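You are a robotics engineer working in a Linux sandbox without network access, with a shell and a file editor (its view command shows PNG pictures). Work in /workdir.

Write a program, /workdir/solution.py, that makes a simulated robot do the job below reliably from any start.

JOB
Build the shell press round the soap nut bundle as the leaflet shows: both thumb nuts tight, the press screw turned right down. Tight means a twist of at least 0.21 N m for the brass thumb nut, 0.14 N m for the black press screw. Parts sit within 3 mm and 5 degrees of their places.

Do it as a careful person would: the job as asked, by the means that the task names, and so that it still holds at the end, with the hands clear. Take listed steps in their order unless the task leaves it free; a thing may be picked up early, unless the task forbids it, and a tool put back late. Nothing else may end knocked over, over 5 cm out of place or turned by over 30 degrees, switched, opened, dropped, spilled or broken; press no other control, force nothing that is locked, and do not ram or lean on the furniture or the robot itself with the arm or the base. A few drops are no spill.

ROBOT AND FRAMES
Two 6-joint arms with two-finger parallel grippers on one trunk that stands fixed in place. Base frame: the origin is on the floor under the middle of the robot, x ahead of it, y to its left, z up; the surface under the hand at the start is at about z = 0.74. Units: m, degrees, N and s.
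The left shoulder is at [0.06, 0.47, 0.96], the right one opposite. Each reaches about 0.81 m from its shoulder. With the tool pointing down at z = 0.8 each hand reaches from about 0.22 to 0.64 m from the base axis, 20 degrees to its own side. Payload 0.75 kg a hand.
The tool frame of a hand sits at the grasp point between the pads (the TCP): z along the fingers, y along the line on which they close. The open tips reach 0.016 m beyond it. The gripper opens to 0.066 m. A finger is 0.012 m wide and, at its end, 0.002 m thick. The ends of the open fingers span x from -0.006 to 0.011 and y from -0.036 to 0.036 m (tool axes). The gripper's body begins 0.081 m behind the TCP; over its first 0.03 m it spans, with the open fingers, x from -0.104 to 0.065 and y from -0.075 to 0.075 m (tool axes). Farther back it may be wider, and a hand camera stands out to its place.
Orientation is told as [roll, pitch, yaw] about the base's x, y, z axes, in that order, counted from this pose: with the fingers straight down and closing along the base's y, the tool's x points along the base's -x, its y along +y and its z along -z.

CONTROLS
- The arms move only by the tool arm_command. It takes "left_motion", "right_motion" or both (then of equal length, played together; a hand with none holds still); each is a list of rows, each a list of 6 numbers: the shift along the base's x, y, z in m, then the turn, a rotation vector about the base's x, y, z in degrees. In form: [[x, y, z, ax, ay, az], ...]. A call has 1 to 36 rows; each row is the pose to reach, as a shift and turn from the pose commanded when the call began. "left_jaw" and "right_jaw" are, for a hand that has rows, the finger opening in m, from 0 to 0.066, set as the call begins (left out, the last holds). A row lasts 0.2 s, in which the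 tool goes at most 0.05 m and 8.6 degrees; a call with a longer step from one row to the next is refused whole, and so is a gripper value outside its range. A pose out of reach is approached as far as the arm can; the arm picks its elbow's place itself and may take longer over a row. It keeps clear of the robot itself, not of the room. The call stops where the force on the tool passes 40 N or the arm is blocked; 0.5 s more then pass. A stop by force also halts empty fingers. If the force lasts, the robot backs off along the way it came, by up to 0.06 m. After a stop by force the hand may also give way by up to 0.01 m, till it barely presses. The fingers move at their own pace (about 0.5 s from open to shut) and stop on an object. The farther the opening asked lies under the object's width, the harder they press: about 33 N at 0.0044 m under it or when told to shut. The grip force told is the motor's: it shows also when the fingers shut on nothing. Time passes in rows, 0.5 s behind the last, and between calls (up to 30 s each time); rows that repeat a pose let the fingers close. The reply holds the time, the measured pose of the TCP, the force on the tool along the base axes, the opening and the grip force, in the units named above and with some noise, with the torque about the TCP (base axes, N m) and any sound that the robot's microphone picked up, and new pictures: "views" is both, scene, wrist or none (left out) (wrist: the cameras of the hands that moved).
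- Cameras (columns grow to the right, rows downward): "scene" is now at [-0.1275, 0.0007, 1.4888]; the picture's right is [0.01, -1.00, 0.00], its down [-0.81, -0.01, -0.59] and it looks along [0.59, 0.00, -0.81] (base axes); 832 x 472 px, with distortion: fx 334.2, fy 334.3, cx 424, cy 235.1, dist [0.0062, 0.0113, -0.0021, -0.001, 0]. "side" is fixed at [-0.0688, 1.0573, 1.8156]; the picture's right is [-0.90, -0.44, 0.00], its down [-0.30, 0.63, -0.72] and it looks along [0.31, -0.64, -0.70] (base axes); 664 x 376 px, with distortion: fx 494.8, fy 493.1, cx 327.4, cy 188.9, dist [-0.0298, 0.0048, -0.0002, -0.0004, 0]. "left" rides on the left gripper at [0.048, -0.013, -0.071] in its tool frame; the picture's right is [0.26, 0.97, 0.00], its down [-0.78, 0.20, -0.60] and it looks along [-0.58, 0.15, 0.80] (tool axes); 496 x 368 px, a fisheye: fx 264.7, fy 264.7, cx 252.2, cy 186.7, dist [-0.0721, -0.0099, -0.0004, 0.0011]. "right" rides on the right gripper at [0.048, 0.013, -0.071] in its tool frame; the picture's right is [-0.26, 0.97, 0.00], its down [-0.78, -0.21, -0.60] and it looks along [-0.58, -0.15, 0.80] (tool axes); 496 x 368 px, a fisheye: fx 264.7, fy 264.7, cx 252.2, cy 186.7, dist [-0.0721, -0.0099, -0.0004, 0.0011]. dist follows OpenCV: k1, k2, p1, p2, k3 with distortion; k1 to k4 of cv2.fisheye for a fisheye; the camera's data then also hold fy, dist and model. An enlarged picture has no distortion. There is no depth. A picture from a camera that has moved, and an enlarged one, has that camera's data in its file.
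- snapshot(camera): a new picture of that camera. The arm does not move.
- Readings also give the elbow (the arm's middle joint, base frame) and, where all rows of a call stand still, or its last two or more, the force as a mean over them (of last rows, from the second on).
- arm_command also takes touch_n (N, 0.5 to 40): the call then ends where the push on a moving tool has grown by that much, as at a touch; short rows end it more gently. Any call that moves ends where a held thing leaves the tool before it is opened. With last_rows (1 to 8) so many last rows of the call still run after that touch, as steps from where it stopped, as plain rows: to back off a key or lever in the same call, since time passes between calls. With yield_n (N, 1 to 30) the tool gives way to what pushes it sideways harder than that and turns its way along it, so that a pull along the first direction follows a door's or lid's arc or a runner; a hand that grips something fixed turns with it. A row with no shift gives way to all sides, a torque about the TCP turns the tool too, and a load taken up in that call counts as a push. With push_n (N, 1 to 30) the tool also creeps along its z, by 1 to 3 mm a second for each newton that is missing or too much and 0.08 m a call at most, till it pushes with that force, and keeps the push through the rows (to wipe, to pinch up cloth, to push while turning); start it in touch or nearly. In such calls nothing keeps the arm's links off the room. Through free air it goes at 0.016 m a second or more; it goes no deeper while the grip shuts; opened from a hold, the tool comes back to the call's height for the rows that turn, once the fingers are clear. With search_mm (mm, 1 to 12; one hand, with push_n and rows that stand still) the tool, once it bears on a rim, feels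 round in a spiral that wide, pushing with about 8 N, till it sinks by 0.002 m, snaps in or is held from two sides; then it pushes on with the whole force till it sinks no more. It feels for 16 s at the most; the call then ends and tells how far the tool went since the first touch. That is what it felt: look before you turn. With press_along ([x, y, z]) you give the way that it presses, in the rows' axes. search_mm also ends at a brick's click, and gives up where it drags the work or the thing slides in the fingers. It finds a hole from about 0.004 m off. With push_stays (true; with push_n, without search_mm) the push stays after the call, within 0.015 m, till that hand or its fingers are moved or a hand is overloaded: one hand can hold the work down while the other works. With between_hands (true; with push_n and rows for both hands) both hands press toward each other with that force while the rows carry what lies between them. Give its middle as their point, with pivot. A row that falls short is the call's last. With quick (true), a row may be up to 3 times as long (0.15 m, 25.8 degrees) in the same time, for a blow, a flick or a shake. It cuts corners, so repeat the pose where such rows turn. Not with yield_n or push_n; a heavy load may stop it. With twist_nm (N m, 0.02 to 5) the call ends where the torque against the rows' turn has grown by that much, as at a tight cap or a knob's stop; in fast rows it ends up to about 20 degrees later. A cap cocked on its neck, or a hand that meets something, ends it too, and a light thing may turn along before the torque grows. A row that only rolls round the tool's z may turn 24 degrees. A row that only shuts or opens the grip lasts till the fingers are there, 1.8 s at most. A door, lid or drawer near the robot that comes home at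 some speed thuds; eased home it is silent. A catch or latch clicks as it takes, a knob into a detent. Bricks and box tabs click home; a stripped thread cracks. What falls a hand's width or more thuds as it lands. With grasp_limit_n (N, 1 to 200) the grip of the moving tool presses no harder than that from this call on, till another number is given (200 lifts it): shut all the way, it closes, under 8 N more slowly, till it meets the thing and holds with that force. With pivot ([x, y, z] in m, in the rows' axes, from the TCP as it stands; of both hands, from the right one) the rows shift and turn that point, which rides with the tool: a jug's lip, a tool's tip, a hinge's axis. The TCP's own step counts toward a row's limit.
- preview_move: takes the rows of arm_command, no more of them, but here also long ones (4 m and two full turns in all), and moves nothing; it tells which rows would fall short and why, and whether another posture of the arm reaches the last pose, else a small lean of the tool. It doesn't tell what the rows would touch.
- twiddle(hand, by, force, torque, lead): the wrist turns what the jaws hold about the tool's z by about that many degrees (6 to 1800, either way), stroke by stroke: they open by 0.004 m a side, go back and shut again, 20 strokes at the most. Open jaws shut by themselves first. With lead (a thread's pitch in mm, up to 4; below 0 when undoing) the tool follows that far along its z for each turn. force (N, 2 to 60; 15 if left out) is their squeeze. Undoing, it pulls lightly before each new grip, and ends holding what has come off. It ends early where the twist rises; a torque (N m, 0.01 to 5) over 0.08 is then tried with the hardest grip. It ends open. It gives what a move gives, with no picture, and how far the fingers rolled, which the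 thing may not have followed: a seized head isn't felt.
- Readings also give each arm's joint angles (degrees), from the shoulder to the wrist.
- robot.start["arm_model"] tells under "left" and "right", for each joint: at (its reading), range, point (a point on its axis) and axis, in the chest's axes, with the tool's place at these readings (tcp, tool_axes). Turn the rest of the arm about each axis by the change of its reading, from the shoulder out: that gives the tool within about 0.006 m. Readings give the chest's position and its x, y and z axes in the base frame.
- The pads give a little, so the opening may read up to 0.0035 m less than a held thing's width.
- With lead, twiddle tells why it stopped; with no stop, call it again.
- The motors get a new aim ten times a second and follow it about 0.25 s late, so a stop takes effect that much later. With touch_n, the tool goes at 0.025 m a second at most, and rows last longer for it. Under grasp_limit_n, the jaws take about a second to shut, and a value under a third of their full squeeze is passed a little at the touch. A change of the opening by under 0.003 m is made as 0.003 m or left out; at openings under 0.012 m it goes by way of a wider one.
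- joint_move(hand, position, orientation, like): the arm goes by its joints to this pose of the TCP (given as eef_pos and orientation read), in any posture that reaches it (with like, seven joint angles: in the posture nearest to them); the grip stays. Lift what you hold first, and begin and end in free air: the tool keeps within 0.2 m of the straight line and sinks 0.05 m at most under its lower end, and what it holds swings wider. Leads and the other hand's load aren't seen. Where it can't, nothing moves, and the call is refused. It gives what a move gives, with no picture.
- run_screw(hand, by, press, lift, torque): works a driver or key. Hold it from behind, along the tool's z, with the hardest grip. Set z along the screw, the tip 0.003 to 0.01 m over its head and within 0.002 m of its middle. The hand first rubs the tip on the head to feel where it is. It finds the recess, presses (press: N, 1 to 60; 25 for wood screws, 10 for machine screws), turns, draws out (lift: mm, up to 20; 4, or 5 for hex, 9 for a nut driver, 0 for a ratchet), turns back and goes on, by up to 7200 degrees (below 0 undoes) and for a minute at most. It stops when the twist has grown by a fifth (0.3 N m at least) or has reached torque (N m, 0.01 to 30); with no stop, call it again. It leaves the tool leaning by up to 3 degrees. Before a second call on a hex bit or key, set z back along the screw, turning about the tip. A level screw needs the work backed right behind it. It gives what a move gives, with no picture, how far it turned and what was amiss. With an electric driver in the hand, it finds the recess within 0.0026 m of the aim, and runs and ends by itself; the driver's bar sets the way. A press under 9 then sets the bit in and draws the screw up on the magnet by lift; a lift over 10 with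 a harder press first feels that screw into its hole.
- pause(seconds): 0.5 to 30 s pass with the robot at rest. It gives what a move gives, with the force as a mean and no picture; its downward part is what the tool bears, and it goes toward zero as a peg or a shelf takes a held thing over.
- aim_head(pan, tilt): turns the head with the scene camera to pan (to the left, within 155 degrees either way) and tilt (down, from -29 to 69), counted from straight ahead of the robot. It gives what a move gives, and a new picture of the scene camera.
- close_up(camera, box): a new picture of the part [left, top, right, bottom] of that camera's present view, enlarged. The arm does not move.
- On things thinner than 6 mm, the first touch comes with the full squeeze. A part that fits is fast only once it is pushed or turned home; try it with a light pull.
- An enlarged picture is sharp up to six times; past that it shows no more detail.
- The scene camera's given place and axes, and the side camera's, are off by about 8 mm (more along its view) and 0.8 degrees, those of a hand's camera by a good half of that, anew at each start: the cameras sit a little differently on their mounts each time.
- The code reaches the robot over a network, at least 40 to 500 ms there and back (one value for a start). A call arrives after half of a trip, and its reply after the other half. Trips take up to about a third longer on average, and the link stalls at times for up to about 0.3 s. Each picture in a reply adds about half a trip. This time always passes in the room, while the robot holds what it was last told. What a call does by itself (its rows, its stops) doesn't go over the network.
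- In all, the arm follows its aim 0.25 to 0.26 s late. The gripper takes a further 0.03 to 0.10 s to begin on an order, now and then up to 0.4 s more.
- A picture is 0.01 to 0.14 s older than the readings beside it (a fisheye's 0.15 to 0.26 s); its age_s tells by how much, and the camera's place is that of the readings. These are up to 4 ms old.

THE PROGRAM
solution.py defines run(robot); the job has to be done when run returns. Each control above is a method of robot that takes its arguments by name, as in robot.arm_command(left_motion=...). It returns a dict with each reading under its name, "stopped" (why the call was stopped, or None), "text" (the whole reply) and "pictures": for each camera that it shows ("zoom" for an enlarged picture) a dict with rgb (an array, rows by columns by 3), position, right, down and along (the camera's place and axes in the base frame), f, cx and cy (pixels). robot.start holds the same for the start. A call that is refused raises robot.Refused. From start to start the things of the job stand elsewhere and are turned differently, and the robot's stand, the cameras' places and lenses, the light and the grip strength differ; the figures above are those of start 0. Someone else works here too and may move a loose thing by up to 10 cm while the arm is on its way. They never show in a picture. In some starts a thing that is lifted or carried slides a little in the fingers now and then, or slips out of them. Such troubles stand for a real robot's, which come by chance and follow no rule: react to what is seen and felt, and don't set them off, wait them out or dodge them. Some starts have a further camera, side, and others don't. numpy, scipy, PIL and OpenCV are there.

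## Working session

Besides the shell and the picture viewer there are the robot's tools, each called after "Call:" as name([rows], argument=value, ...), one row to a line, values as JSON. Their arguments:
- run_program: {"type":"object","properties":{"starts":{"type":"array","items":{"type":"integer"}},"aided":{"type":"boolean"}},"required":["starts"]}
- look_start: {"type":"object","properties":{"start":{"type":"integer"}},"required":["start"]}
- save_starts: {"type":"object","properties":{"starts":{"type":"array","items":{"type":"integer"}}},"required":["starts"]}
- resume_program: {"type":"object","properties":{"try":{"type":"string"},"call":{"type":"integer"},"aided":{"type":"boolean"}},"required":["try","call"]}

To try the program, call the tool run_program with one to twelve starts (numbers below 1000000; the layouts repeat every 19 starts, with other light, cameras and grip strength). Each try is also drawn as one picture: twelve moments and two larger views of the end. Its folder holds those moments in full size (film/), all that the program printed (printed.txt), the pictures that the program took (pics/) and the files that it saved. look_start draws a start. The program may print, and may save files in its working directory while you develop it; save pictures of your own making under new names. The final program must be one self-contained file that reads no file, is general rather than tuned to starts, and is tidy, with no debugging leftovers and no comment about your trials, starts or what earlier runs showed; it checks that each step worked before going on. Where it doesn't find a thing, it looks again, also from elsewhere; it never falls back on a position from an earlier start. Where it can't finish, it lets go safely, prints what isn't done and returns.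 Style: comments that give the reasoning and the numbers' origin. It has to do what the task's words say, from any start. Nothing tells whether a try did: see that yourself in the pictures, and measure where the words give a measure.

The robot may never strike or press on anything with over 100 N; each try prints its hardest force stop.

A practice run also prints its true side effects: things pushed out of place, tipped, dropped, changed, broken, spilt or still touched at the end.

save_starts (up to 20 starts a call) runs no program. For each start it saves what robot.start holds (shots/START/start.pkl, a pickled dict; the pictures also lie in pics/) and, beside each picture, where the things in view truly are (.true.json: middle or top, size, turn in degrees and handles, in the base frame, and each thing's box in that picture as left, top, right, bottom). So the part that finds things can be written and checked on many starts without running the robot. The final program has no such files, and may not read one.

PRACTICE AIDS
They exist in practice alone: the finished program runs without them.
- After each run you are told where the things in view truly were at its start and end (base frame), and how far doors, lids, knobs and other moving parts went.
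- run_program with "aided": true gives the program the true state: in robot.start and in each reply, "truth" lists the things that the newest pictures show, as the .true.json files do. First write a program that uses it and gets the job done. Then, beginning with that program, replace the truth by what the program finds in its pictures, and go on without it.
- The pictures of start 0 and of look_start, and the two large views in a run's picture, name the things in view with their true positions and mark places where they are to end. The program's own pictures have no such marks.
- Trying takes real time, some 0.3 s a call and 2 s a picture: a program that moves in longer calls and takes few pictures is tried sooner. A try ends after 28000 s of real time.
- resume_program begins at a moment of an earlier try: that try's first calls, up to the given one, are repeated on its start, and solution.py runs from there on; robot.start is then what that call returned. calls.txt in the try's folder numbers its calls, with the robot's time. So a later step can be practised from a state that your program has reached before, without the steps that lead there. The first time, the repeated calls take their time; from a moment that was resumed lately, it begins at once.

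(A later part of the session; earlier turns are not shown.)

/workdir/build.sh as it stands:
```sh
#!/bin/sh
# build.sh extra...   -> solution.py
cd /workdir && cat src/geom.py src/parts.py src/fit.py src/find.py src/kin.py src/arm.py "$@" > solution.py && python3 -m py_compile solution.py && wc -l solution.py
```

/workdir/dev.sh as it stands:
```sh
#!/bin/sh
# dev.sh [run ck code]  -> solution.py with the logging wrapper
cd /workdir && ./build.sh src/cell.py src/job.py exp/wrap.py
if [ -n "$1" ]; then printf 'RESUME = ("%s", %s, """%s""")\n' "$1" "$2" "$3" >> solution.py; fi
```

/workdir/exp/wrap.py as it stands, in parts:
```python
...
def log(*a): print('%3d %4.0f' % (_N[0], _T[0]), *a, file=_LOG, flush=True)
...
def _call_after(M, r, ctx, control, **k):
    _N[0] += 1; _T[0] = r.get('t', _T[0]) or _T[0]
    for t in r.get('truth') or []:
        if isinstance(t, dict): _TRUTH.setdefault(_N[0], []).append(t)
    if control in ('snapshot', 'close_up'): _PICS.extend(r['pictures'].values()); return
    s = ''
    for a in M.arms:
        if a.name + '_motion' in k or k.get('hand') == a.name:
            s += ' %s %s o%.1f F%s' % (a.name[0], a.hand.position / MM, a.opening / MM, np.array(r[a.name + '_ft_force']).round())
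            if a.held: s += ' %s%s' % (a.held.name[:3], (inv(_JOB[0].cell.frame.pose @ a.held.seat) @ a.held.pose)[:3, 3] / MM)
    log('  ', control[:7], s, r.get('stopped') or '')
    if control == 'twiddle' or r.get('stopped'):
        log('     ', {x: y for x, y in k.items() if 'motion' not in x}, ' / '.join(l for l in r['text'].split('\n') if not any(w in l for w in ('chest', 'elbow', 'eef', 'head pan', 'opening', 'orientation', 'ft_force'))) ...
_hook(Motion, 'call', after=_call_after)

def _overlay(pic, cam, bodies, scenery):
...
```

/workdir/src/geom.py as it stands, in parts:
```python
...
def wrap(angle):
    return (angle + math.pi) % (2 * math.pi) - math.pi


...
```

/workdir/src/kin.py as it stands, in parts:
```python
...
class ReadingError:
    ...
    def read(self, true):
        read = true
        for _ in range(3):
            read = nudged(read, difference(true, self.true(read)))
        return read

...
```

```bash
cd /workdir && cat src/cell.py src/parts.py
```

```text
# ----------------------------------------------------------------------------
# What is where, and how a hand can get at it
# ----------------------------------------------------------------------------

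PAD = np.array([1, 0, 13]) * MM  # where the fingertips bear on a part, in the tool's axes
LEANS = (0, 8, -8, 15, -15, 22, -22, 30, -30, 38, -38, 45, -45, 52, 58)  # degrees between tool and part


class Part(Body):
    """A loose part. Given in mm: its width, the height at which it is gripped, its seat on the frame, and
    how far above the seat it first meets its mate. lean is how many degrees the tool may lean to fit it."""

    def __init__(self, name, shape, width, grip, seat, entry, lean):
        super().__init__(name, shape)
        self.width, self.grip, self.entry, self.lean = width * MM, grip * MM, entry * MM, lean
        self.seat = pose(np.array(seat) * MM)
        self.top = shape.skin[:, 2].max()
        self.opening = min(self.width + 24 * MM, Arm.OPEN)
        self.any_turn = name != 'bridge'
        self.found = self.fitted = False

    def grasp(self, turn, lean):
        """The tool's pose in the part's axes; the jaws always close square to the part's axis."""
        axes = tool_axes(turn, lean * DEG)
        return pose(UP * self.grip - axes @ PAD, axes)

    def like(self, goal, near):
        """The goal, turned about its axis as close to near as the part's symmetry allows."""
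        turn = heading(goal[:3, :3].T @ swing(near[:3, 2], goal[:3, 2]) @ near[:3, 0])
        return goal @ pose(axes=about_z(turn if self.any_turn else round(turn / math.pi) * math.pi))


def kit():
    """The parts in the leaflet's order. Each seat is the sum of the heights of what lies under it."""
    nut = nut_shape()
    return [Part('cup', cup_shape(), 59, 32, (0, 0, 14), 4.8, 22),
            Part('sieve', sieve_shape(), 59, 11.5, (0, 0, 52), 6, 15),
            Part('basket', basket_shape(), 48, 36, (0, 0, 62), 6, 22),
            Part('bundle', bundle_shape(), 39, 16, (0, 0, 62), 48, 15),
            Part('ram', ram_shape(), 18, 22, (0, 0, 92), 18, 15),
            Part('bridge', bridge_shape(), 30, 7, (0, 0, 128.6), 21.4, 15),
            Part('nut', nut, 27.6, 10, (66, 0, 140.6), 9.4, 0),
            Part('nut', nut, 27.6, 10, (-66, 0, 140.6), 9.4, 0),
            Part('screw', screw_shape(), 43, 44.5, (0, 0, 122), 20, 0)]


class Cell:
    """The things on the table and the arms among them."""

    def __init__(self, arms):
        self.arms = arms
        self.board, self.frame, self.parts = Body('board', board_shape()), Body('frame', frame_shape()), kit()
        self.leaflet = Body('leaflet', Shape().block((-240, 180, 0), (240, 400, 350)), parent=self.board)
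        # The table, and the plate that the arms stand on, with 5 mm to spare for the head camera's error.
        self.room = Body('room', Shape().block((-500, -1000, 0), (1500, 1000, TABLE / MM))
                         .block((-500, -600, 0), (195, 600, 800)))

    def standing(self):
        """Everything whose place is known and that no hand holds."""
        held = [arm.held for arm in self.arms]
        return [self.board, self.frame] + [part for part in self.parts if part.found and part not in held]

    def scenery(self):
        """Everything that can hide something."""
        return self.standing() + [body for arm in self.arms for body in (*arm.fingers, arm.held) if body]

    def obstacles(self, arm, but=None):
        others = [body for other in self.arms if other is not arm
                  for body in other.stand_ins(other.hand.pose, other.opening)]
        return [body for body in self.standing()[1:] if body is not but] + others

    def gaps(self, bodies, obstacles):
        """The clearance of each of the bodies from the fixtures (first) and from each of the obstacles."""
        table = []
        for body in bodies:
            fixed = min(other.shape.distance(apply(inv(other.pose) @ body.pose, body.shape.skin))
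                        for other in (self.room, self.board, self.leaflet))
            table.append([fixed] + [gap(body, other) for other in obstacles])
        return np.array(table)

    def crowding(self, arm, T, way, opening, obstacles):
        """A cost for how near the hand comes to things at T and on its way there; infinite if it hits them."""
        worst = np.min([self.gaps(arm.stand_ins(shifted(T, way * share), opening), obstacles)
                        for share in (0, 0.5, 1)], axis=0) / MM
        bulk, fingers = worst[:2], worst[2:]
        if bulk.min() < 6 or fingers.min() < 0.3:
            return math.inf
        return ((np.maximum(25 - bulk, 0) / 10) ** 2).sum() + ((np.maximum(12 - fingers, 0) / 8) ** 2).sum()

    def best_grip(self, arm, part, place, lean, rise=0.0):
        """The cost and pose of the best way for this arm to hold the part at a place with this lean.

        With a rise the part is lowered that far to the place; otherwise the hand comes along its fingers.
        """
        offers = []
        for turn in np.arange(0, 360, 10 if part.any_turn else 180) * DEG:
            T = place @ part.grasp(turn, lean)
            way = UP * rise if rise else -T[:3, 2] * 50 * MM
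            strain = arm.strain(T) if T[2, 2] < -0.35 else math.inf
            if strain < math.inf:
                offers.append((max(strain, arm.strain(shifted(T, way))), T, way))
        best, obstacles = (math.inf, None), self.obstacles(arm, but=part)
        for strain, T, way in sorted(offers, key=lambda offer: offer[0]):
            if strain >= best[0]:
                break
            cost = strain + self.crowding(arm, T, way, part.opening, obstacles)
            if cost < best[0]:
                best = cost, T
        return best[0] + (lean / 20) ** 2, best[1]

    def release_place(self, part):
        """Where the hand lets go of a part. The fingers do not fit into the basket with the bundle, and what
        has a thread is only set on it."""
        above = {'bundle': 37 * MM, 'nut': part.entry - 2 * MM, 'screw': part.entry - 2 * MM}.get(part.name, 0)
        return shifted(self.frame.pose @ part.seat, UP * above)

    def fitting_grips(self, part):
        place = self.release_place(part)
        rise = (self.frame.pose @ part.seat)[2, 3] + part.entry + 10 * MM - place[2, 3]
        grips = {(arm, lean): self.best_grip(arm, part, place, lean, rise)
                 for arm in self.arms for lean in LEANS if abs(lean) <= part.lean}
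        return {key: grip for key, grip in grips.items() if grip[0] < math.inf}

    def free_places(self, part):
        """Flat places where the part can stand clear of everything else, the roomiest and nearest first."""
        middle = self.board.position
        others = [body for body in self.standing()[1:] if body is not part]
        offers = []
        for xy in grid((0.26, middle[1] - 0.28), (middle[0] + 0.06, middle[1] + 0.28), 35 * MM):
            for axes in [np.eye(3)] if part.any_turn else [about_z(a * DEG) for a in (0, 45, 90, 135)]:
                trial = Body('trial', part.shape, pose((*xy, surface(self.board, xy)), axes))
                skin = apply(trial.pose, part.shape.skin)
                inside = inside_board(self.board, skin)
                if inside.min() < 8 * MM and inside.max() > -8 * MM:
                    continue
                room = min([gap(trial, other, 0.06) for other in others] + [skin[:, 0].min() - 0.19]
                           + [self.board.shape.distance(apply(inv(self.board.pose), skin[skin[:, 2] < 0.77] + UP * 4 * MM))
                              * 1000])
                if room > 25 * MM:
                    offers.append((np.linalg.norm(xy - (0.36, 0)) / 0.15 - min(room, 0.06) / 0.02, trial.pose))
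        return [T for _, T in sorted(offers, key=lambda offer: offer[0])]

    def plan(self, part, regrip=False):
        """How to move the part next: arm, lean, the hand's pose at the part, the part's next place (None for
        its seat) and the hand's pose there. If no one grip serves both ends, it is set down in between."""
        fits = self.fitting_grips(part)
        pick = functools.cache(lambda arm, lean: self.best_grip(arm, part, part.pose, lean))
        offers = [(pick(*key)[0] + cost, *key, pick(*key)[1], None, T) for key, (cost, T) in fits.items()]
        if regrip or min((offer[0] for offer in offers), default=math.inf) == math.inf:
            offers = []
            picks = sorted(((arm, lean) for arm in self.arms for lean in LEANS), key=lambda key: pick(*key)[0])
            picks = [key for key in picks if pick(*key)[0] < math.inf][:6]
            for place in self.free_places(part):
                at = functools.cache(lambda arm, lean: self.best_grip(arm, part, place, lean))
                onward = min((at(*key)[0] + cost for key, (cost, _) in fits.items() if abs(key[1]) < 10), default=math.inf)
                if onward < math.inf:
                    offers += [(pick(*key)[0] + at(*key)[0] + onward, *key, pick(*key)[1], place, at(*key)[1])
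                               for key in picks if at(*key)[0] < math.inf]
                if len({id(offer[4]) for offer in offers}) >= 6:
                    break
        best = min(offers, key=lambda offer: offer[0], default=[math.inf])
        if best[0] == math.inf:
            raise Setback('no arm can bring the %s to its place' % part.name)
        return best[1:]

    def route(self, arm, T, opening):
        """Joint angles that take the hand up, over everything and down to T."""
        load = arm.held and (arm.held.shape, arm.held.local)
        obstacles, start = self.obstacles(arm), arm.hand.pose

        def clearance(path):
            poses = [arm.error.true(arm.linkage.forward(q)) for q in path]
            return min(self.gaps(arm.stand_ins(at, opening, load), obstacles).min() for at in poses)

        wanted = 22 * MM
        first, last = (min(clearance([q]), wanted) - 3 * MM for q in (arm.expected, arm.joints_for(T)))
        offers = []
        for height in min(start[2, 3], T[2, 3]) + np.arange(0, 0.3, 0.03):
            up, over = (arm.linkage.drawn_in(shifted(at, UP * max(height - at[2, 3], 0)),
                                             max(arm.linkage.stretch(at), 0.95)) for at in (start, T))
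            rising, falling = arm.straight(up), arm.straight(T, over)
            steps = np.linalg.norm(difference(over, up) * np.repeat([1, 0.1], 3)) / 0.02
            across = list(np.linspace(rising[-1], arm.joints_for(over), 3 + int(steps))[1:])
            spare = clearance(across) - wanted
            if spare > -15 * MM:
                spare = min(spare, clearance(rising) - first, clearance(falling) - last)
            offers.append((spare, rising + across + falling))
            if spare > 0:
                break
        spare, path = max(offers, key=lambda offer: offer[0])
        if spare < -12 * MM:
            raise Setback('the %s hand has no clear way' % arm.name)
        return path

    def post_grips(self, frame, arm, post):
        """The ways for an arm to hold a post of the frame, low down so that dragging does not tip it."""
        grips = []
        for height, lean, aside in itertools.product((65, 85), (35, 45, 55, 65), (0, 12, -12)):
            way = (post, height * MM, lean * DEG, aside * DEG)
            T = post_grip(frame, arm, *way)
            if arm.strain(T) < math.inf:
                cost = arm.strain(T) + self.crowding(arm, T, -T[:3, 2] * 50 * MM, 40 * MM, self.standing()[1:])
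                grips.append((cost + (height - 65) / 20, way))
        return sorted(grip for grip in grips if grip[0] < math.inf)


def post_grip(frame, arm, post, height, lean, aside):
    """The hand on a post, leaning away from its shoulder; the post lies well inside the fingertips."""
    at = apply(frame, (post * POST, 0, height))
    return pose(at, tool_axes(heading(at - arm.linkage.shoulder) + aside, lean))


# ----------------------------------------------------------------------------
# The kit and the gripper. Sizes are in mm, measured on the parts; each part's origin is the
# middle of its underside.
# ----------------------------------------------------------------------------

TABLE = 0.740
BOARD_TOP = TABLE + 8 * MM
BOARD_HALF = np.array([300, 145]) * MM
POST = 66 * MM  # from the frame's middle to either post


def board_shape():
    shape = Shape(2 * math.pi).box((-300, -145, 0), (300, 145, 8), 2, step=4)
    for x in (165, 235):  # the bridge's rests
        shape.box((x - 4, -103, 8), (x + 4, -67, 18))
    holder = [(13, 8), (10, 8), (10, 30), (6.5, 30), (6.5, 9)]
    return shape.lathe(holder, at=(200, 80)).tube(6.5, 10, 8, 30, at=(200, 80))


def frame_shape():
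    shape = Shape(math.pi).box((-88, -52, 0), (88, 52, 14), 3)
    ring = [(39, 14), (34.4, 14), (34.4, 18.8), (31.3, 18.8), (30.3, 17.8), (30.3, 14), (0, 14)]
    shape.lathe(ring, skip=(1, 3)).tube(30.3, 34.4, 14, 18.4)
    post = [(12, 14), (7, 14), (7, 128.6), (4, 128.6), (4, 148.8), (2.8, 150), (0, 150)]
    for x in (-66, 66):
        shape.lathe(post, at=(x, 0), skip=(3, 4)).tube(0, 7, 14, 128.6, (x, 0)).tube(0, 4, 128.6, 149.3, (x, 0))
    return shape


def cup_shape():
    profile = [(0, 0), (29.5, 0), (29.5, 44), (26.5, 44), (26.5, 3)]
    return Shape().lathe(profile).tube(26.5, 29.5, 0, 44).tube(0, 29.5, 0, 3)


def sieve_shape():
    profile = [(0, 0), (24.4, 0), (25.8, 1.4), (25.8, 6), (29.5, 6), (29.5, 16), (25.7, 16), (24.5, 14.8),
               (24.5, 10), (0, 10)]
    return Shape().lathe(profile, skip=(2, 3)).tube(24.9, 29.5, 6, 16).tube(0, 25, 0, 10)


def basket_shape():
    profile = [(22.4, 5), (22.4, 0), (24, 0), (24, 48), (22.4, 48), (22.4, 5)]
    return Shape().lathe(profile, skip=(1,)).tube(22.4, 24, 0, 48)


def bundle_shape():
    barrel = [(0, 0), (14.8, 0), (18.6, 5), (19.8, 12.5), (19.1, 21.8), (16.5, 27), (9, 30), (0, 30)]
    shape = Shape().lathe(barrel, smooth=True).lathe([(9, 30), (7.5, 30), (5.3, 30), (0, 30)])
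    return shape.tube(0, 19, 5, 22).tube(0, 15.5, 0, 27.5).tube(0, 9, 27.5, 30)


def ram_shape():
    profile = [(0, 0), (21, 0), (21, 8), (9, 8), (9, 29), (8, 30), (0, 30)]
    return Shape().lathe(profile, skip=(4,)).tube(0, 21, 0, 8).tube(0, 9, 8, 29.5)


def bridge_shape():
    shape = Shape(math.pi).box((-82, -15, 0), (82, 15, 12))
    for x in (-66, 66):
        shape.lathe([(7, 12), (4.4, 12), (4.4, 11)], at=(x, 0))
    return shape.lathe([(11, 12), (11, 13.4), (7.6, 13.4), (6.3, 12.2), (6.3, 11)], skip=(2,))


def nut_shape():
    profile = [(4.3, 1), (4.3, 0), (7.5, 0), (7.5, 5), (13.8, 5), (13.8, 14), (4.3, 14), (4.3, 13)]
    return Shape().lathe(profile).tube(0, 13.8, 5, 14).tube(0, 7.5, 0, 5)


def screw_shape():
    shape = Shape(math.pi / 3).lathe([(0, 0), (4.6, 0), (5.9, 1.3), (5.9, 38.3)], skip=(2,)).tube(0, 5.9, 0, 38.3)
    # The knob has six lobes, one of them on the x axis, and a 1 mm chamfer on top.
    a = np.arange(72) * math.pi / 36
    out = np.c_[np.cos(a), np.sin(a), 0 * a]
    r = 21.1 + 1.9 * np.cos(6 * a)[:, None]
    tangents = unit(np.cross(UP, out) * r - out * 6 * 1.9 * np.sin(6 * a)[:, None])
    normals = np.cross(tangents, UP)
    shape.add(out * r + UP * 38.3, tangents, normals, -UP, True)
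    shape.add(out * r + UP * 49, tangents, normals, unit(normals + UP), False)
    shape.add(out * (r - 1) + UP * 50, tangents, unit(normals + UP), UP, True)
    for lobe in out[::12]:
        shape.tube(0, 6, 38.3, 49.3, lobe[:2] * 17)
    return shape.tube(0, 19.2, 38.3, 49.3)


def finger_shape(side):
    """In the tool's axes with the jaws shut. Three straight edges outline it in the hand's camera."""
    mirror = np.array([1, side, 1])
    corners = [(x, y, z) for xs, ys, z in (((-1.2, 8.7), (0, 2), 16), ((-23, 21), (6, 28), -45),
                                           ((-23, 23), (4, 28), -81)) for x in xs for y in ys]
    shape = Shape().hull(np.array(corners) * mirror)
    for a, b in (((8.7, 0, 16), (-1.2, 0, 16)), ((-1.2, 0, 16), (-17.6, 4.5, -30)), ((8.7, 1.9, 16), (13.9, 13.2, -10))):
        shape.line(mirror * a, mirror * b, (1, 0, -1), (1, 0, -1), step=1)
    return shape


def palm_shape(side):
    """The finger rail, the wrist, the unused camera on one side and the fisheye on the other."""
    shape = Shape().block((-30, -75, -111), (30, 75, -81)).block((-35, -45, -235), (35, 45, -111))
    return shape.block((-104, -25, -145), (-30, 25, -81)).block((30, 13 * side - 12, -95), (66, 13 * side + 12, -66))
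```

```bash
cd /workdir && cat src/fit.py src/find.py
```

```text
# ----------------------------------------------------------------------------
# Fitting shapes to pictures
# ----------------------------------------------------------------------------

class Body:
    """Something with a pose, counted from the body that carries it, if any."""

    def __init__(self, name, shape=None, place=None, parent=None):
        self.name, self.shape, self.parent = name, shape, parent
        self.local = np.eye(4) if place is None else place

    @property
    def pose(self):
        return self.local if self.parent is None else self.parent.pose @ self.local

    @pose.setter
    def pose(self, T):
        self.local = T if self.parent is None else inv(self.parent.pose) @ T

    @property
    def position(self):
        return self.pose[:3, 3]

    @property
    def axis(self):
        return self.pose[:3, 2]

    @property
    def middle(self):
        return apply(self.pose, self.shape.middle)

    def hang_on(self, parent):
        T = self.pose
        self.parent = parent
        self.pose = T

    def rides_on(self, other):
        return self is other or (self.parent is not None and self.parent.rides_on(other))


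def gap(a, b, enough=0.03):
    """The clearance between two bodies; beyond enough it is only a lower bound."""
    A, B = a.pose, b.pose
    apart = np.linalg.norm(apply(A, a.shape.middle) - apply(B, b.shape.middle)) - a.shape.radius - b.shape.radius
    if apart > enough:
        return apart
    between = inv(B) @ A
    return min(b.shape.distance(apply(between, a.shape.skin)), a.shape.distance(apply(inv(between), b.shape.skin)))


def freedom(shift=0.0, turn=0.0, axes=np.eye(3), about=None):
    """Columns of one-sigma changes of a pose: shift in mm and turn in degrees along the axes.

    about is the offset from the body's origin of the point that it would turn about.
    """
    shifts = axes * np.broadcast_to(shift, 3) * MM
    turns = axes * np.broadcast_to(turn, 3) * DEG
    lever = np.zeros((3, 3)) if about is None else np.cross(about, turns.T).T
    columns = np.block([[shifts, lever], [np.zeros((3, 3)), turns]])
    return columns[:, np.abs(columns).sum(axis=0) > 0]


class Traces:
    """The visible edge samples of one body in one picture, and how they move with the unknowns."""

    def __init__(self, picture, camera, body, scenery, free, spacing):
        self.picture, self.body = picture, body
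        T, C = body.pose, camera.pose
        eye = C[:3, 3]
        points, tangents, facing = body.shape.outline(apply(inv(T), eye))
        index = np.flatnonzero(facing)
        world = apply(T, points[index])
        shown = picture.shows(apply(inv(C), world))
        index, world = index[shown], world[shown]
        for other in scenery:
            if len(index) and may_hide(other, world, eye):
                # Look from just in front of the edge, so that what it rests on does not hide it.
                back, front = inv(other.pose), world + 2.5 * MM * unit(eye - world)
                grow = -0.25 * MM if other is body else 0.5 * MM
                seen = ~other.shape.hides(apply(back, front), apply(back, eye), grow)
                index, world = index[seen], world[seen]
        inside = apply(inv(C), world)
        pixels = picture.project(inside)
        slopes = np.stack([(picture.project(inside + d * 1e-5) - pixels) / 1e-5 for d in C[:3, :3]], axis=2)
        along = np.einsum('nij,nj->ni', slopes, tangents[index] @ T[:3, :3].T)
        # Thin the samples out to about one in so many pixels of edge.
        keep = np.diff(np.floor(np.cumsum(np.minimum(np.linalg.norm(along, axis=1) * Shape.STEP * MM / spacing, 1))),
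                       prepend=0) > 0
        self.index, self.world, self.pixels, slopes = index[keep], world[keep], pixels[keep], slopes[keep]
        self.normals = unit(along[keep] @ [[0, 1], [-1, 0]])
        self.scale = picture.focal[0] / np.linalg.norm(inside[keep], axis=1)  # pixels a metre
        self.layer = np.round(np.arctan2(*self.normals.T[::-1]) * DIRECTIONS / math.pi).astype(int) % DIRECTIONS
        blocks = [np.zeros((len(slopes), 2, 0))]
        for mover, basis in free.items():
            sign = int(body.rides_on(mover)) - int(camera.rides_on(mover))
            turning = np.cross((self.world - mover.position)[:, None], slopes)
            blocks.append(sign * np.concatenate([slopes, turning], axis=2) @ basis)
        self.motion = np.concatenate(blocks, axis=2)
        self.across = np.einsum('ni,nik->nk', self.normals, self.motion)


def may_hide(body, points, eye):
    aside = np.linalg.norm(np.cross(unit(points - eye), body.middle - eye), axis=1)
    return aside.min() < body.shape.radius + 2 * MM


class Fit:
    """Moves the free bodies so that the targets' edges lie on edges in the pictures.

    views are (picture, camera) pairs, and free tells how far each body may be off (see freedom).
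    The unknowns count in those sigmas, so their prior is a unit Gaussian.
    """

    def __init__(self, views, targets, free, scenery):
        self.views, self.targets, self.free, self.scenery = views, targets, free, scenery
        self.count = sum(basis.shape[1] for basis in free.values())
        self.state = np.zeros(self.count)
        self.covariance = np.eye(self.count)
        self.random = np.random.default_rng(0)
        self.start = {body: body.local for body in free}
        self.start_world = {body: body.pose for body in free}

    def set(self, state):
        self.state, first = state, 0
        for body, basis in self.free.items():
            change = basis @ state[first:first + basis.shape[1]]
            first += basis.shape[1]
            T = self.start_world[body]
            body.local = self.start[body] @ inv(T) @ nudged(T, change)

    def undo(self):
        self.set(np.zeros(self.count))

    def traces(self, spacing):
        found = [Traces(picture, camera, body, self.scenery, self.free, spacing)
                 for picture, camera in self.views for body in self.targets]
        return [t for t in found if len(t.index) > 2]

    def search(self, samples=2500):
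        """Finds the right basin by trying many poses against blurred edges, the best ones ever finer."""
        for rounds in ((1.0, 0.4), (0.15,)):
            traces = self.traces(8)
            if not traces:
                break
            sway = np.median(np.concatenate([np.linalg.norm(t.motion, axis=(1, 2)) for t in traces]))
            pool = self.state[None]
            for width in rounds:
                tolerance = max(1.3, 0.17 * sway * width)
                credits = {picture: picture.edge_credit(tolerance) for picture in {t.picture for t in traces}}
                for shrink in (1.0, 0.4):
                    noise = self.random.standard_normal((samples, self.count)) * width * shrink
                    pool = np.vstack([pool, pool[np.arange(samples) % len(pool)] + noise])
                    score = -0.5 * (pool ** 2).sum(axis=1)
                    change = (pool - self.state).astype(np.float32)
                    for t in traces:
                        moved = (change @ t.motion.reshape(-1, self.count).T.astype(np.float32))
                        pixels = t.pixels.astype(np.float32) + moved.reshape(len(pool), -1, 2)
                        score += t.picture.look_up(credits[t.picture], pixels, t.layer).sum(axis=1)
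                    pool = pool[np.argsort(-score)[:25]]
            self.set(pool[0])
        self.covariance = np.eye(self.count) * 0.2 ** 2
        return self

    def refine(self, rounds=3):
        """Least squares on the edges found across the predicted ones, from many starts at first."""
        for number in range(rounds):
            traces = self.traces(4)
            if not traces:
                break
            offsets, weights = [], []
            for t in traces:
                sway = np.sqrt(np.einsum('nk,kl,nl->n', t.across, self.covariance, t.across))
                found = t.picture.edges_across(t.pixels, t.normals, int(np.clip(2.5 * sway.max() + 3, 4, 24)))
                offsets.append(found[0])
                weights.append(found[1])
            offsets, weights = np.vstack(offsets), np.vstack(weights)
            J = np.vstack([t.across for t in traces])
            # An edge is good to half a pixel, and the shapes to about 0.15 mm.
            floor = np.hypot(0.5, 0.15 * MM * np.concatenate([t.scale for t in traces]))
            sway = np.sqrt(np.einsum('nk,kl,nl->n', J, self.covariance, J))
            starts = self.random.multivariate_normal(np.zeros(self.count), self.covariance, 1 if number else 24)
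            starts[0] = 0
            for blur in (0.5, 0.35, 0.25, 0.17, 0.1, 0.05, 0, 0, 0):
                width = np.hypot(floor, blur * sway)
                misses = offsets - (starts @ J.T)[..., None]
                shares = weights * np.exp(-0.5 * np.minimum((misses / width[:, None]) ** 2, 60))
                total = shares.sum(axis=2) + 0.08
                # Neighbouring samples err alike, so about six of them count as one.
                pull = (shares * misses).sum(axis=2) / total / (6 * width ** 2)
                stiffness = (1 - 0.08 / total) / (6 * width ** 2)
                information = (J.T * stiffness[:, None]) @ J + np.eye(self.count)
                gradient = pull @ J - self.state - starts
                starts = starts + np.linalg.solve(information, gradient[..., None])[..., 0]
            best = np.argmax(np.log(total).sum(axis=1) / 6 - 0.5 * ((self.state + starts) ** 2).sum(axis=1))
            self.set(self.state + starts[best])
            self.posterior = np.linalg.inv(information[best])
            self.covariance = 4 * self.posterior
        return self

    def support(self, body=None):
        """The share of the visible edge samples that lie on an edge, and how many there are."""
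        hits = [np.zeros(0)]
        for t in self.traces(4):
            if body is None or t.body is body:
                offsets, weights = t.picture.edges_across(t.pixels, t.normals, 5)
                near = np.abs(offsets) < np.hypot(0.9, 0.3 * MM * t.scale)[:, None]
                hits.append(np.minimum((weights * near).max(axis=1) / 0.4, 1))
        hits = np.concatenate(hits)
        return (float(hits.mean()) if len(hits) else 0.0), len(hits)


# ----------------------------------------------------------------------------
# Finding things in the head camera's picture of the whole table
# ----------------------------------------------------------------------------

def mosaic(tiles):
    """Joins overlapping close-ups of one view; they are exposed differently, so they are blended."""
    f = tiles[0]['f']
    spans = [(np.array([[0, 0], t['rgb'].shape[1::-1]]) - (t['cx'], t['cy'])) * f / t['f'] for t in tiles]
    low, high = np.min(spans, axis=(0, 1)), np.max(spans, axis=(0, 1))
    size = tuple(int(n) for n in high - low)
    total = np.zeros((size[1], size[0], 4), np.float32)
    for tile in tiles:
        k = f / tile['f']
        rows, columns = (np.minimum(np.arange(n) + 1, n - np.arange(n)).clip(0, 60) for n in tile['rgb'].shape[:2])
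        weight = np.outer(rows, columns).astype(np.float32)[..., None]
        onto = np.c_[k * np.eye(2), -low - 0.5 - k * (np.array([tile['cx'], tile['cy']]) - 0.5)]
        total += cv2.warpAffine(np.dstack([tile['rgb'] * weight, weight]), onto, size, flags=cv2.INTER_CUBIC)
    rgb = (total[..., :3] / np.maximum(total[..., 3:], 0.01)).clip(0, 255)
    return Picture({**tiles[0], 'rgb': rgb, 'cx': -low[0], 'cy': -low[1]})


def grid(low, high, step):
    xs, ys = (np.arange(a, b + step / 2, step) for a, b in zip(low, high))
    return np.stack(np.meshgrid(xs, ys), axis=-1).reshape(-1, 2)


def inside_board(board, places):
    """How far the places are inside the board's edge; below zero off the board."""
    flat = (np.asarray(places)[..., :2] - board.position[:2]) @ board.pose[:2, :2]
    return (BOARD_HALF - np.abs(flat)).min(axis=-1)


def surface(board, places):
    return np.where(inside_board(board, places) > 0, BOARD_TOP, TABLE)


def stood(board, shape, axes, places):
    """Where the shape's origin is when it lies with these axes and its middle over the places."""
    depth = ((shape.skin - shape.middle) @ axes.T)[:, 2].min()
    return np.concatenate([places, (surface(board, places) - depth)[..., None]], axis=-1) - axes @ shape.middle


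def support_of(views, body, scenery):
    return Fit(views, [body], {}, scenery).support()


def fit_part(views, part, scenery, board, shift=4.0, tilt=10.0, turn=10.0):
    """Fits a loose part, which may lie tilted. Returns its support: the share of its edges that show."""
    def freedoms(along, up, tilt, turn):
        spin = 0 if part.shape.round else turn
        return np.c_[freedom((along, along, up)),
                     freedom(0, (tilt, tilt, spin), part.pose[:3, :3], part.middle - part.position)]

    Fit(views, [part], {part: freedoms(shift, 2, tilt, turn)}, scenery).search(1500).refine()
    loose, support = part.pose, support_of(views, part, scenery)[0]
    if angle_between(part.axis, UP) < 12 * DEG:
        # Flat on the board or table is the likelier pose, if it explains the edges about as well.
        axes = swing(part.axis, UP) @ loose[:3, :3]
        origin = stood(board, part.shape, axes, part.middle[:2])
        part.pose = pose(origin, axes)
        Fit(views, [part], {part: freedoms(2, 1, 0, 2)}, scenery).refine()
        flat = support_of(views, part, scenery)[0]
        if flat > support - 0.04:
            return flat
        part.pose = loose
    return support


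class Survey:
    """One picture of the work area, in which things are looked for by their outlines.

    What has been found is struck out, so that the rest is sought among the edges left over.
    """

    AREA = (0.20, -0.52), (0.72, 0.52)  # from the robot's base plate to the leaflet, and within reach

    def __init__(self, picture):
        self.picture = picture
        self.camera = Body('scene', place=picture.told)
        self.explained = np.zeros(picture.edges.shape[1:], np.uint8)
        self.credits = {}

    def pixels(self, points):
        return self.picture.project(apply(inv(self.camera.pose), points))

    def view_of(self, body):
        half = (body.shape.radius + 25 * MM) * self.picture.focal[0] / np.linalg.norm(body.middle - self.camera.position)
        return [(self.picture.around(self.pixels(body.middle), half), self.camera)]

    def strike_out(self, body):
        for skin in body.shape.skins:
            outline = cv2.convexHull(self.pixels(apply(body.pose, skin)).round().astype(np.int32))
            cv2.fillConvexPoly(self.explained, outline, 1)
            cv2.polylines(self.explained, [outline], True, 1, 5)

    def strike_out_edges(self, body):
        """For the board: parts lie on it and across its rim, so only its own edges are taken away."""
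        t = Traces(self.picture, self.camera, body, [body], {}, 1)
        for k, layer in enumerate(self.picture.edges):
            band = np.zeros(layer.shape, np.uint8)
            for pixel in t.pixels[(t.layer - k + 1) % DIRECTIONS < 3].round().astype(int):
                cv2.circle(band, tuple(pixel.tolist()), 5, 1, -1)
            layer[band > 0] = False
        self.picture.measure_edges()
        self.credits = {}

    def places(self, board, shape, step):
        """The places of the work area with enough unexplained edge round them to be this shape."""
        places = grid(*self.AREA, step)
        pixels = self.pixels(np.c_[places, surface(board, places) + shape.middle[2]])
        half = shape.radius * self.picture.focal[0] / np.linalg.norm(board.position - self.camera.position)
        left_over = (self.picture.edges.any(axis=0) & (self.explained == 0)).astype(np.float32)
        length = cv2.boxFilter(left_over, -1, (int(2 * half),) * 2, normalize=False)
        behind_board = apply(inv(board.pose), np.c_[places, 0 * places[:, 0]])[:, 1] > BOARD_HALF[1] + 25 * MM
        return places[(self.picture.look_up(length[None], pixels, 0) > 2.5 * half) & ~behind_board]

    def scan(self, shape, poses, tolerance):
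        """Scores the shape at many poses, given as (axes, origins) pairs; the best ones come first."""
        if tolerance not in self.credits:
            self.credits[tolerance] = self.picture.edge_credit(tolerance)
        credit, back = self.credits[tolerance], inv(self.camera.pose)
        focal, centre = self.picture.focal.astype(np.float32), self.picture.centre.astype(np.float32)
        found = []
        for axes, origins in poses:
            # The outline changes little over 15 cm, so one serves a whole block of places.
            blocks = np.floor(origins[:, :2] / 0.15) @ (1, 100)
            for block in np.unique(blocks):
                these = origins[blocks == block]
                trial = Body('trial', shape, pose(these.mean(axis=0), axes))
                t = Traces(self.picture, self.camera, trial, [trial], {}, max(5, 150 * shape.radius))
                if len(t.index) < 12:
                    continue
                points = (apply(back, t.world).astype(np.float32)
                          + ((these - trial.position) @ back[:3, :3].T).astype(np.float32)[:, None])
                pixels = points[..., :2] / points[..., 2:] * focal + centre
                earned = self.picture.look_up(credit, pixels, t.layer)
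                score = (earned * (1 - 0.8 * self.picture.look_up(self.explained[None], pixels, 0))).mean(axis=1)
                for _ in range(2):
                    best = np.argmax(score)
                    found.append((score[best], pose(these[best], axes)))
                    score[np.linalg.norm(these - these[best], axis=1) < 20 * MM] = -1
        return [T for score, T in sorted(found, key=lambda item: -item[0]) if score > 0.12]

    def find_board(self, board):
        """Finds the board, long side towards the robot; as it lies level, it also levels the camera."""
        places = grid((0.40, -0.30), (0.66, 0.30), 10 * MM)
        origins = np.c_[places, np.full(len(places), TABLE)]
        poses = [(rot(UP * turn * DEG), origins) for turn in range(-120, -59, 2)]
        for T in self.scan(board.shape, poses, 9)[:3]:
            board.pose, self.camera.pose = T, self.picture.told
            free = {self.camera: freedom(8, 0.8), board: freedom((10, 10, 0), (0, 0, 2))}
            if Fit([(self.picture, self.camera)], [board], free, [board]).search(1200).refine(4).support()[0] > 0.45:
                self.strike_out_edges(board)
                return True
        return False

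    def locate_camera(self, landmarks, scenery):
        Fit([(self.picture, self.camera)], landmarks, {self.camera: freedom(3, 0.3)}, scenery).refine(4)
        self.strike_out_edges(landmarks[0])
        for body in landmarks[1:]:
            self.strike_out(body)

    def candidates(self, part, board, scenery, toppled):
        """The best few fitted poses of a part, standing or in any attitude, with their support."""
        shape = part.shape
        attitudes = [rot(UP * a) for a in np.arange(0, shape.period, shape.period / shape.turns)]
        if toppled and part.name == 'bridge':  # one end propped up, rolled over an edge, on its side or back
            tips = [(0, 13), (0, 25), (0, -13), (0, -25), (22, 0), (-22, 0), (90, 0), (-90, 0), (180, 0)]
            attitudes = [axes @ rot([roll * DEG, pitch * DEG, 0]) for axes in attitudes for roll, pitch in tips]
        elif toppled:
            attitudes = [rot(UP * a) @ rot([tilt * DEG, 0, 0]) for tilt in range(22, 180, 21)
                         for a in np.arange(0, 2 * math.pi, 22 * DEG / math.sin(tilt * DEG))] + [DOWN]
        step = max(2.5 * MM, shape.radius / 20)
        places = self.places(board, shape, step)
        poses = [(axes, stood(board, shape, axes, places)) for axes in attitudes]
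        results, tried = [], []
        for T in self.scan(shape, poses, 2.5 if step < 3 * MM else 5):
            trial = Body(part.name, shape, T)
            if any(np.linalg.norm(trial.middle - middle) < 15 * MM and angle_between(trial.axis, axis) < 30 * DEG
                   for middle, axis in tried):
                continue
            tried.append((trial.middle, trial.axis))
            tilt = 0 if part.name == 'frame' else 10
            support = fit_part(self.view_of(trial), trial, scenery + [trial], board, 1.2 * step / MM, tilt, 5)
            results.append((support, trial.pose))
            if len(results) == (6 if toppled else 3):
                break
        return results

    def find(self, parts, board, known):
        """Finds the parts, the clearest first. Returns those that it did not find."""
        missing, known = list(parts), list(known)
        for toppled, enough in ((False, 0.75), (True, 0.68)):
            offers = []
            for part in missing:
                if not any(part.shape is other.shape for _, other, _ in offers):
                    offers += [(support, part, T) for attitude in {False, toppled}
                               for support, T in self.candidates(part, board, known, attitude)]
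            for support, like, T in sorted(offers, key=lambda offer: -offer[0]):
                part = next((part for part in missing if part.shape is like.shape), None)
                trial = Body('trial', like.shape, T)
                if part and support > enough and all(gap(trial, other) > -4 * MM for other in known if other is not board):
                    part.pose = T
                    missing.remove(part)
                    known.append(part)
                    self.strike_out(part)
        return missing
```

```bash
cd /workdir && ls runs/014_start0 && sed 's/  */ /g; s/\[ /[/g' runs/014_start0/log.txt | cut -c1-220 | head -70; sed -n 20,45p runs/014_start0/calls.txt | cut -c1-250
```

```text
calls.txt
ck_009.pkl
ck_023.pkl
ck_042.pkl
ck_057.pkl
film
film.png
log.txt
looks
pics
printed.txt
solution.py
start.pkl
 1 4 arm_com l [250.1 499.5 1054.7] o45.1 F[2. 2. 2.] r [250.4 -498.8 1054.4] o45.1 F[4. -1. 1.] 
 2 4 MOUNT left [3.9 1.7 -1.1 -0.2 0.3 -0.3]
 3 4 MOUNT right [1.2 -5.3 -3.5 0.4 0.3 0.1]
 4 7 aim_hea 
 5 9 pause 
 9 9 SURVEY fra[507.6 -42.8 747.9] t0.0 y100.8 | cup[596.4 108.3 748. ] t0.0 | sie[601.9 258. 747.8] t0.0 | bas[506.4 112.9 748.1] t0.0 | bun[529.3 279.3 771.6] t146.7 | ram[500.4 185.8 748. ] t0.0 | bri[439.3 -296.9 749
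 9 9 == bring_frame
 9 9 == take_posts
 10 36 arm_com l [434.7 85.3 842.1] o40.0 F[-2. 3. 3.] 
 11 37 arm_com l [434.9 85.1 842.2] o40.0 F[-3. 3. 2.] 
 12 37 LOOK l d[18.4 12.7 2.9 -3. 1.8 5.8] sup 0.73/725
 13 40 arm_com l [470. 48.2 826.5] o40.0 F[-3. 4. 3.] 
 15 40 LOOK l d[-0.4 -1.5 0.9 -0.2 0.1 -0.1] sup 0.75/717 | frame sup 0.83/352 d[-1.4 1.7 1.4 0. 0. 0.1] [506.5 -42.2 750.1] t0.0 y100.8
 16 45 arm_com l [493.4 23.3 813.1] o40.0 F[-3. 4. 3.] 
 16 45 settled [2.2 -0.1 -0.1] rot [-0.2 -0. -0.1]
 17 50 arm_com r [453.2 -160.1 848. ] o40.0 F[0. -0. 2.] 
 18 50 LOOK r d[-5.5 -8.6 4.1 2.6 0.1 -1.5] sup 0.78/584
 19 53 arm_com r [488.7 -131.8 828.1] o40.0 F[-2. -2. 2.] 
 21 53 LOOK r d[0.6 0. 0.1 -0.1 0. -0.2] sup 0.79/695 | frame sup 0.84/436 d[-0.4 -0.2 0.2 -0. -0. -0.2] [505.5 -42.5 750.3] t0.0 y100.8
 22 58 arm_com r [517.4 -107. 813.2] o40.0 F[-3. -3. 3.] 
 22 58 settled [2. 0.6 0.7] rot [-0.1 0.1 -0. ]
 23 59 arm_com l [494.8 23.1 812.2] o13.2 F[-3. 2. 2.] r [518. -107.5 812.9] o13.7 F[-5. -5. 4.] 
 23 59 == drag
 24 61 arm_com l [471.9 23.9 812.3] o13.2 F[9. -9. -7.] r [490.4 -107.8 813.2] o13.7 F[12. 9. -7.] 
 25 64 arm_com l [445. 25.8 812.5] o13.2 F[9. -11. -5.] r [461.1 -106.6 813.1] o13.7 F[10. 7. -6.] 
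 26 66 arm_com l [418.3 27.2 812.5] o13.2 F[8. -10. -7.] r [429.9 -105.8 813.1] o13.7 F[12. 7. -7.] 
 27 68 arm_com l [389.2 32. 811.5] o13.2 F[7. -8. -6.] r [396.9 -101.7 814.5] o13.7 F[11. 9. -8.] 
 28 70 arm_com l [362. 34.8 809.4] o13.2 F[4. -8. -9.] r [362. -99.4 811.1] o14.0 F[7. 6. -7.] 
 29 72 arm_com l [340.6 37.9 809.1] o13.4 F[8. -10. -0.] r [337.2 -96.4 809.8] o14.0 F[7. 5. -0.] 
 30 74 arm_com l [305.7 42.1 804.1] o13.4 F[3. -5. -2.] r [301.3 -92.9 805. ] o13.7 F[5. 7. -3.] 
 31 75 arm_com l [305.3 42. 804.2] o13.4 F[4. -7. -2.] r [300. -93.1 805.2] o13.7 F[6. 5. -1.] 
 32 76 arm_com l [304.7 42.1 804.3] o13.4 F[4. -6. -2.] r [298.4 -93.2 805.1] o13.7 F[7. 6. -2.] 
 33 78 arm_com l [332.7 32.3 802.1] o9.5 F[-15. 12. 3.] r [318.9 -89.8 804.3] o13.7 F[-18. -16. 8.] 
 34 80 arm_com l [350.7 34.6 807.9] o40.9 F[-5. -0. 1.] r [334.7 -91.2 809.6] o40.0 F[-3. -1. 2.] 
 35 82 arm_com l [340.1 59.5 837.1] o42.0 F[-4. -14. -10.] r [340.3 -141.6 842.2] o39.5 F[2. 2. -5.] 
 36 85 arm_com l [450.5 183.5 921.9] o40.6 F[-1. -2. -2.] 
 37 86 arm_com l [450.3 183.7 927.2] o40.6 F[2. -3. -1.] 
 38 88 arm_com r [421.7 -266.1 882.7] o39.5 F[-0. 1. -3.] 
 42 88 SURVEY fra[279.6 48.1 741.4] t0.0 y46.6 | cup[596.1 108.4 747.8] t0.0 | sie[668.8 -222.3 757.6] t41.4 | bas[506.1 113.4 748.1] t0.0 | bun[597.1 -485.3 753.2] t59.9 | ram[499.9 186. 747.9] t0.0 | bri[437.6 -296.7 7
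 42 88 == take_posts
 43 124 arm_com l [286.3 121.8 840.4] o40.6 F[1. -2. 3.] 
 44 124 LOOK l d[-6.2 -0.6 -0.6 0.5 -0.2 1. ] sup 0.72/785
 45 127 arm_com l [305.8 122.5 824.1] o40.6 F[-1. 2. 2.] 
 47 127 LOOK l d[-1.2 -1.2 0.1 -0.2 0.1 0.1] sup 0.76/750 | frame sup 0.85/311 d[-0.1 0.3 0.1 0. -0. -0. ] [280.3 48.1 741.5] t0.0 y46.4
 48 132 arm_com l [325.1 94.3 804.4] o40.6 F[-3. 3. 3.] 
 49 134 arm_com l [325.2 96.1 805.7] o40.6 F[-2. 3. 2.] 
 49 134 settled [0.9 -0.4 0. ] rot [0.2 -0.1 -0.1]
 50 138 arm_com r [221.5 -10.3 881.1] o39.5 F[-1. -4. 0.] 
 51 138 LOOK r d[-11.6 -7.7 -4.3 -2.4 1.6 1.3] sup 0.79/460
 52 142 arm_com r [226.2 -15.4 855.6] o39.5 F[0. -4. 1.] 
 54 142 LOOK r d[1.7 -2.2 -0.5 -0.1 -0.3 -0.4] sup 0.76/455 | frame sup 0.80/528 d[-1. -1.6 1.4 -0. 0. 0.2] [278.6 47. 742.9] t0.0 y46.5
 55 146 arm_com r [234.6 -0.7 825.6] o39.5 F[-2. -3. 0.] 
 56 148 arm_com r [234.3 -0.5 828.2] o39.5 F[-1. -4. 2.] 
 56 148 settled [-0.9 -0.9 0.2] rot [0.2 0.1 0.1]
 57 150 arm_com l [327.9 95.4 806.4] o13.7 F[0. 2. 3.] r [233.9 0.4 828.7] o13.7 F[0. -9. 3.] 
 57 150 == drag
 58 152 arm_com l [312.9 81.2 804.8] o10.9 F[-2. 4. 6.] r [235.2 -31.5 825.4] o13.7 F[-1. 12. -8.] 
 59 154 arm_com l [308.4 57.2 801.8] o9.8 F[2. 3. 2.] r [245.4 -63.9 822. ] o13.7 F[-2. 10. -9.] 
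 60 156 arm_com l [307.9 47.4 800. ] o8.7 F[-4. 9. 7.] r [278.3 -95.4 826.3] o0.0 F[-1. -0. 0.] stopped in row 5 (right hand): the held thing left the tool; the commanded pose is now the measured one
 60 156 {} t: 156.5 / left_wrist_torque: [0.21, 0.1, 0.1] / left_grip_force: 33.1 / left_joint angles: [59.7, 30.2, 0.0, 125.5, -8.5, -29.5, 0.5] / right_wrist_torque: [-0.02, 0.0, 0.02] / right_grip_force: 25.8 / right_
 60 156 !! SETBACK in drag : a move was stopped: stopped in row 5 (right hand): the held thing left the tool; the commanded pose is now the measured one
 60 156 Traceback (most recent call last):
 File "solution.py", line 1856, in run
 J.run()
 ~~~~~^^
 File "solution.py", line 1726, in run
 self.bring_frame()
 ~~~~~~~~~~~~~~~~^^
 File "solution.py", line 1772, in g
 try: r = f(self, *a, **k)
20 53.7 s snapshot
21 54.5 s close_up
22 57.6 s arm_command
23 59.4 s arm_command
24 61.4 s arm_command
25 63.6 s arm_command
26 65.7 s arm_command
27 67.8 s arm_command
28 69.7 s arm_command
29 71.5 s arm_command
30 73.6 s arm_command
31 74.7 s arm_command
32 75.8 s arm_command
33 78.3 s arm_command
34 80.0 s arm_command
35 82.0 s arm_command
36 85.0 s arm_command
37 86.1 s arm_command
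38 88.4 s arm_command
39 88.8 s close_up
40 89.3 s close_up
41 89.9 s close_up
42 90.5 s close_up
43 123.8 s arm_command
44 124.1 s snapshot
45 127.2 s arm_command
```

```bash
cd /workdir && python3 - <<'E'
import re
s=open('exp/wrap.py').read()
s=s.replace("""    if control == 'twiddle' or r.get('stopped'):
        log('     ', {x: y for x, y in k.items() if 'motion' not in x}, ' / '.join(l for l in r['text'].split('\\n') if not any(w in l for w in ('chest', 'elbow', 'eef', 'head pan', 'opening', 'orientation', 'ft_force'))))
""","""    extra = [l for l in r['text'].split('\\n') if l.strip() and not any(l.startswith(w) for w in ('chest', 'left_', 'right_', 'head pan', 't:'))]
    if control == 'twiddle' or extra and control != 'aim_head':
        log('     TEXT', {x: y for x, y in k.items() if 'motion' not in x}, ' / '.join(extra), [x for x in r if not any(x.startswith(w) for w in ('chest', 'left_', 'right_', 'head pan', 'text', 'pictures', 'stopped'))])
""")
open('exp/wrap.py','w').write(s)
E
./dev.sh 014_start0 23 "
ways={left:None,right:None}
for arm in ways:
    best=None
    for post in (1,-1):
        for cost,way in c.post_grips(c.frame.pose,arm,post):
            d=np.linalg.norm(difference(post_grip(c.frame.pose,arm,*way),arm.hand.pose)*np.repeat([1,.2],3))
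            if best is None or d<best[0]: best=d,way
    ways[arm]=best[1]; log(best[0],np.array(best[1])/(1,MM,DEG,DEG))
J.drag(ways,J.frame_goal())
"
```

```text
1860 solution.py
```

Call:
resume_program(try="014_start0", call=23)

```text
start 0: the program ran to its end; ended at 83 s after 12 calls; force stops 0; side effects: press base is still touched; picture: runs/015_start0/film.png
truly, at the start (base frame, m): red press frame middle [0.507, -0.031, 0.823], turned -78.0 degrees; drip cup middle [0.596, 0.12, 0.77], turned -92.0 degrees; black sieve plate middle [0.599, 0.269, 0.756], turned 139.0 degrees; press basket middle [0.506, 0.124, 0.772], turned -92.0 degrees; brown soap nut bundle middle [0.525, 0.282, 0.76], turned 97.0 degrees; wooden ram middle [0.499, 0.196, 0.763], turned 120.0 degrees; red press bridge middle [0.44, -0.286, 0.761], turned 76.0 degrees; brass thumb nut middle [0.544, -0.175, 0.755], turned -169.0 degrees; brass thumb nut middle [0.517, -0.289, 0.755], turned 112.0 degrees; black press screw middle [0.591, -0.23, 0.773], turned -92.0 degrees; teal t-shirt middle [0.511, 0.543, 0.772], its own corners (two of the hem, then the upper outer ends) [[0.515, 0.464, 0.741], [0.507, 0.536, 0.741], [0.609, 0.592, 0.741], [0.434, 0.488, 0.741]], the middle of its top edge [0.534, 0.627, 0.745], 20% lying open; teal parts board middle [0.519, -0.027, 0.755], turned -92.0 degrees
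truly, at the end (base frame, m): red press frame middle [0.322, -0.006, 0.815], turned -94.0 degrees; drip cup middle [0.597, 0.12, 0.77], turned -93.0 degrees; black sieve plate middle [0.601, 0.269, 0.756], turned 139.0 degrees; press basket middle [0.507, 0.124, 0.772], turned -93.0 degrees; brown soap nut bundle middle [0.527, 0.283, 0.76], turned 99.0 degrees; wooden ram middle [0.5, 0.197, 0.763], turned 120.0 degrees; red press bridge middle [0.439, -0.285, 0.761], turned 76.0 degrees; brass thumb nut middle [0.544, -0.175, 0.755], turned -170.0 degrees; brass thumb nut middle [0.516, -0.289, 0.755], turned 112.0 degrees; black press screw middle [0.591, -0.23, 0.773], turned -93.0 degrees; teal parts board middle [0.52, -0.027, 0.755], turned -93.0 degrees; shell press leaflet middle [0.796, -0.102, 0.873], turned -92.0 degrees
fitted 0 real 75 s
```

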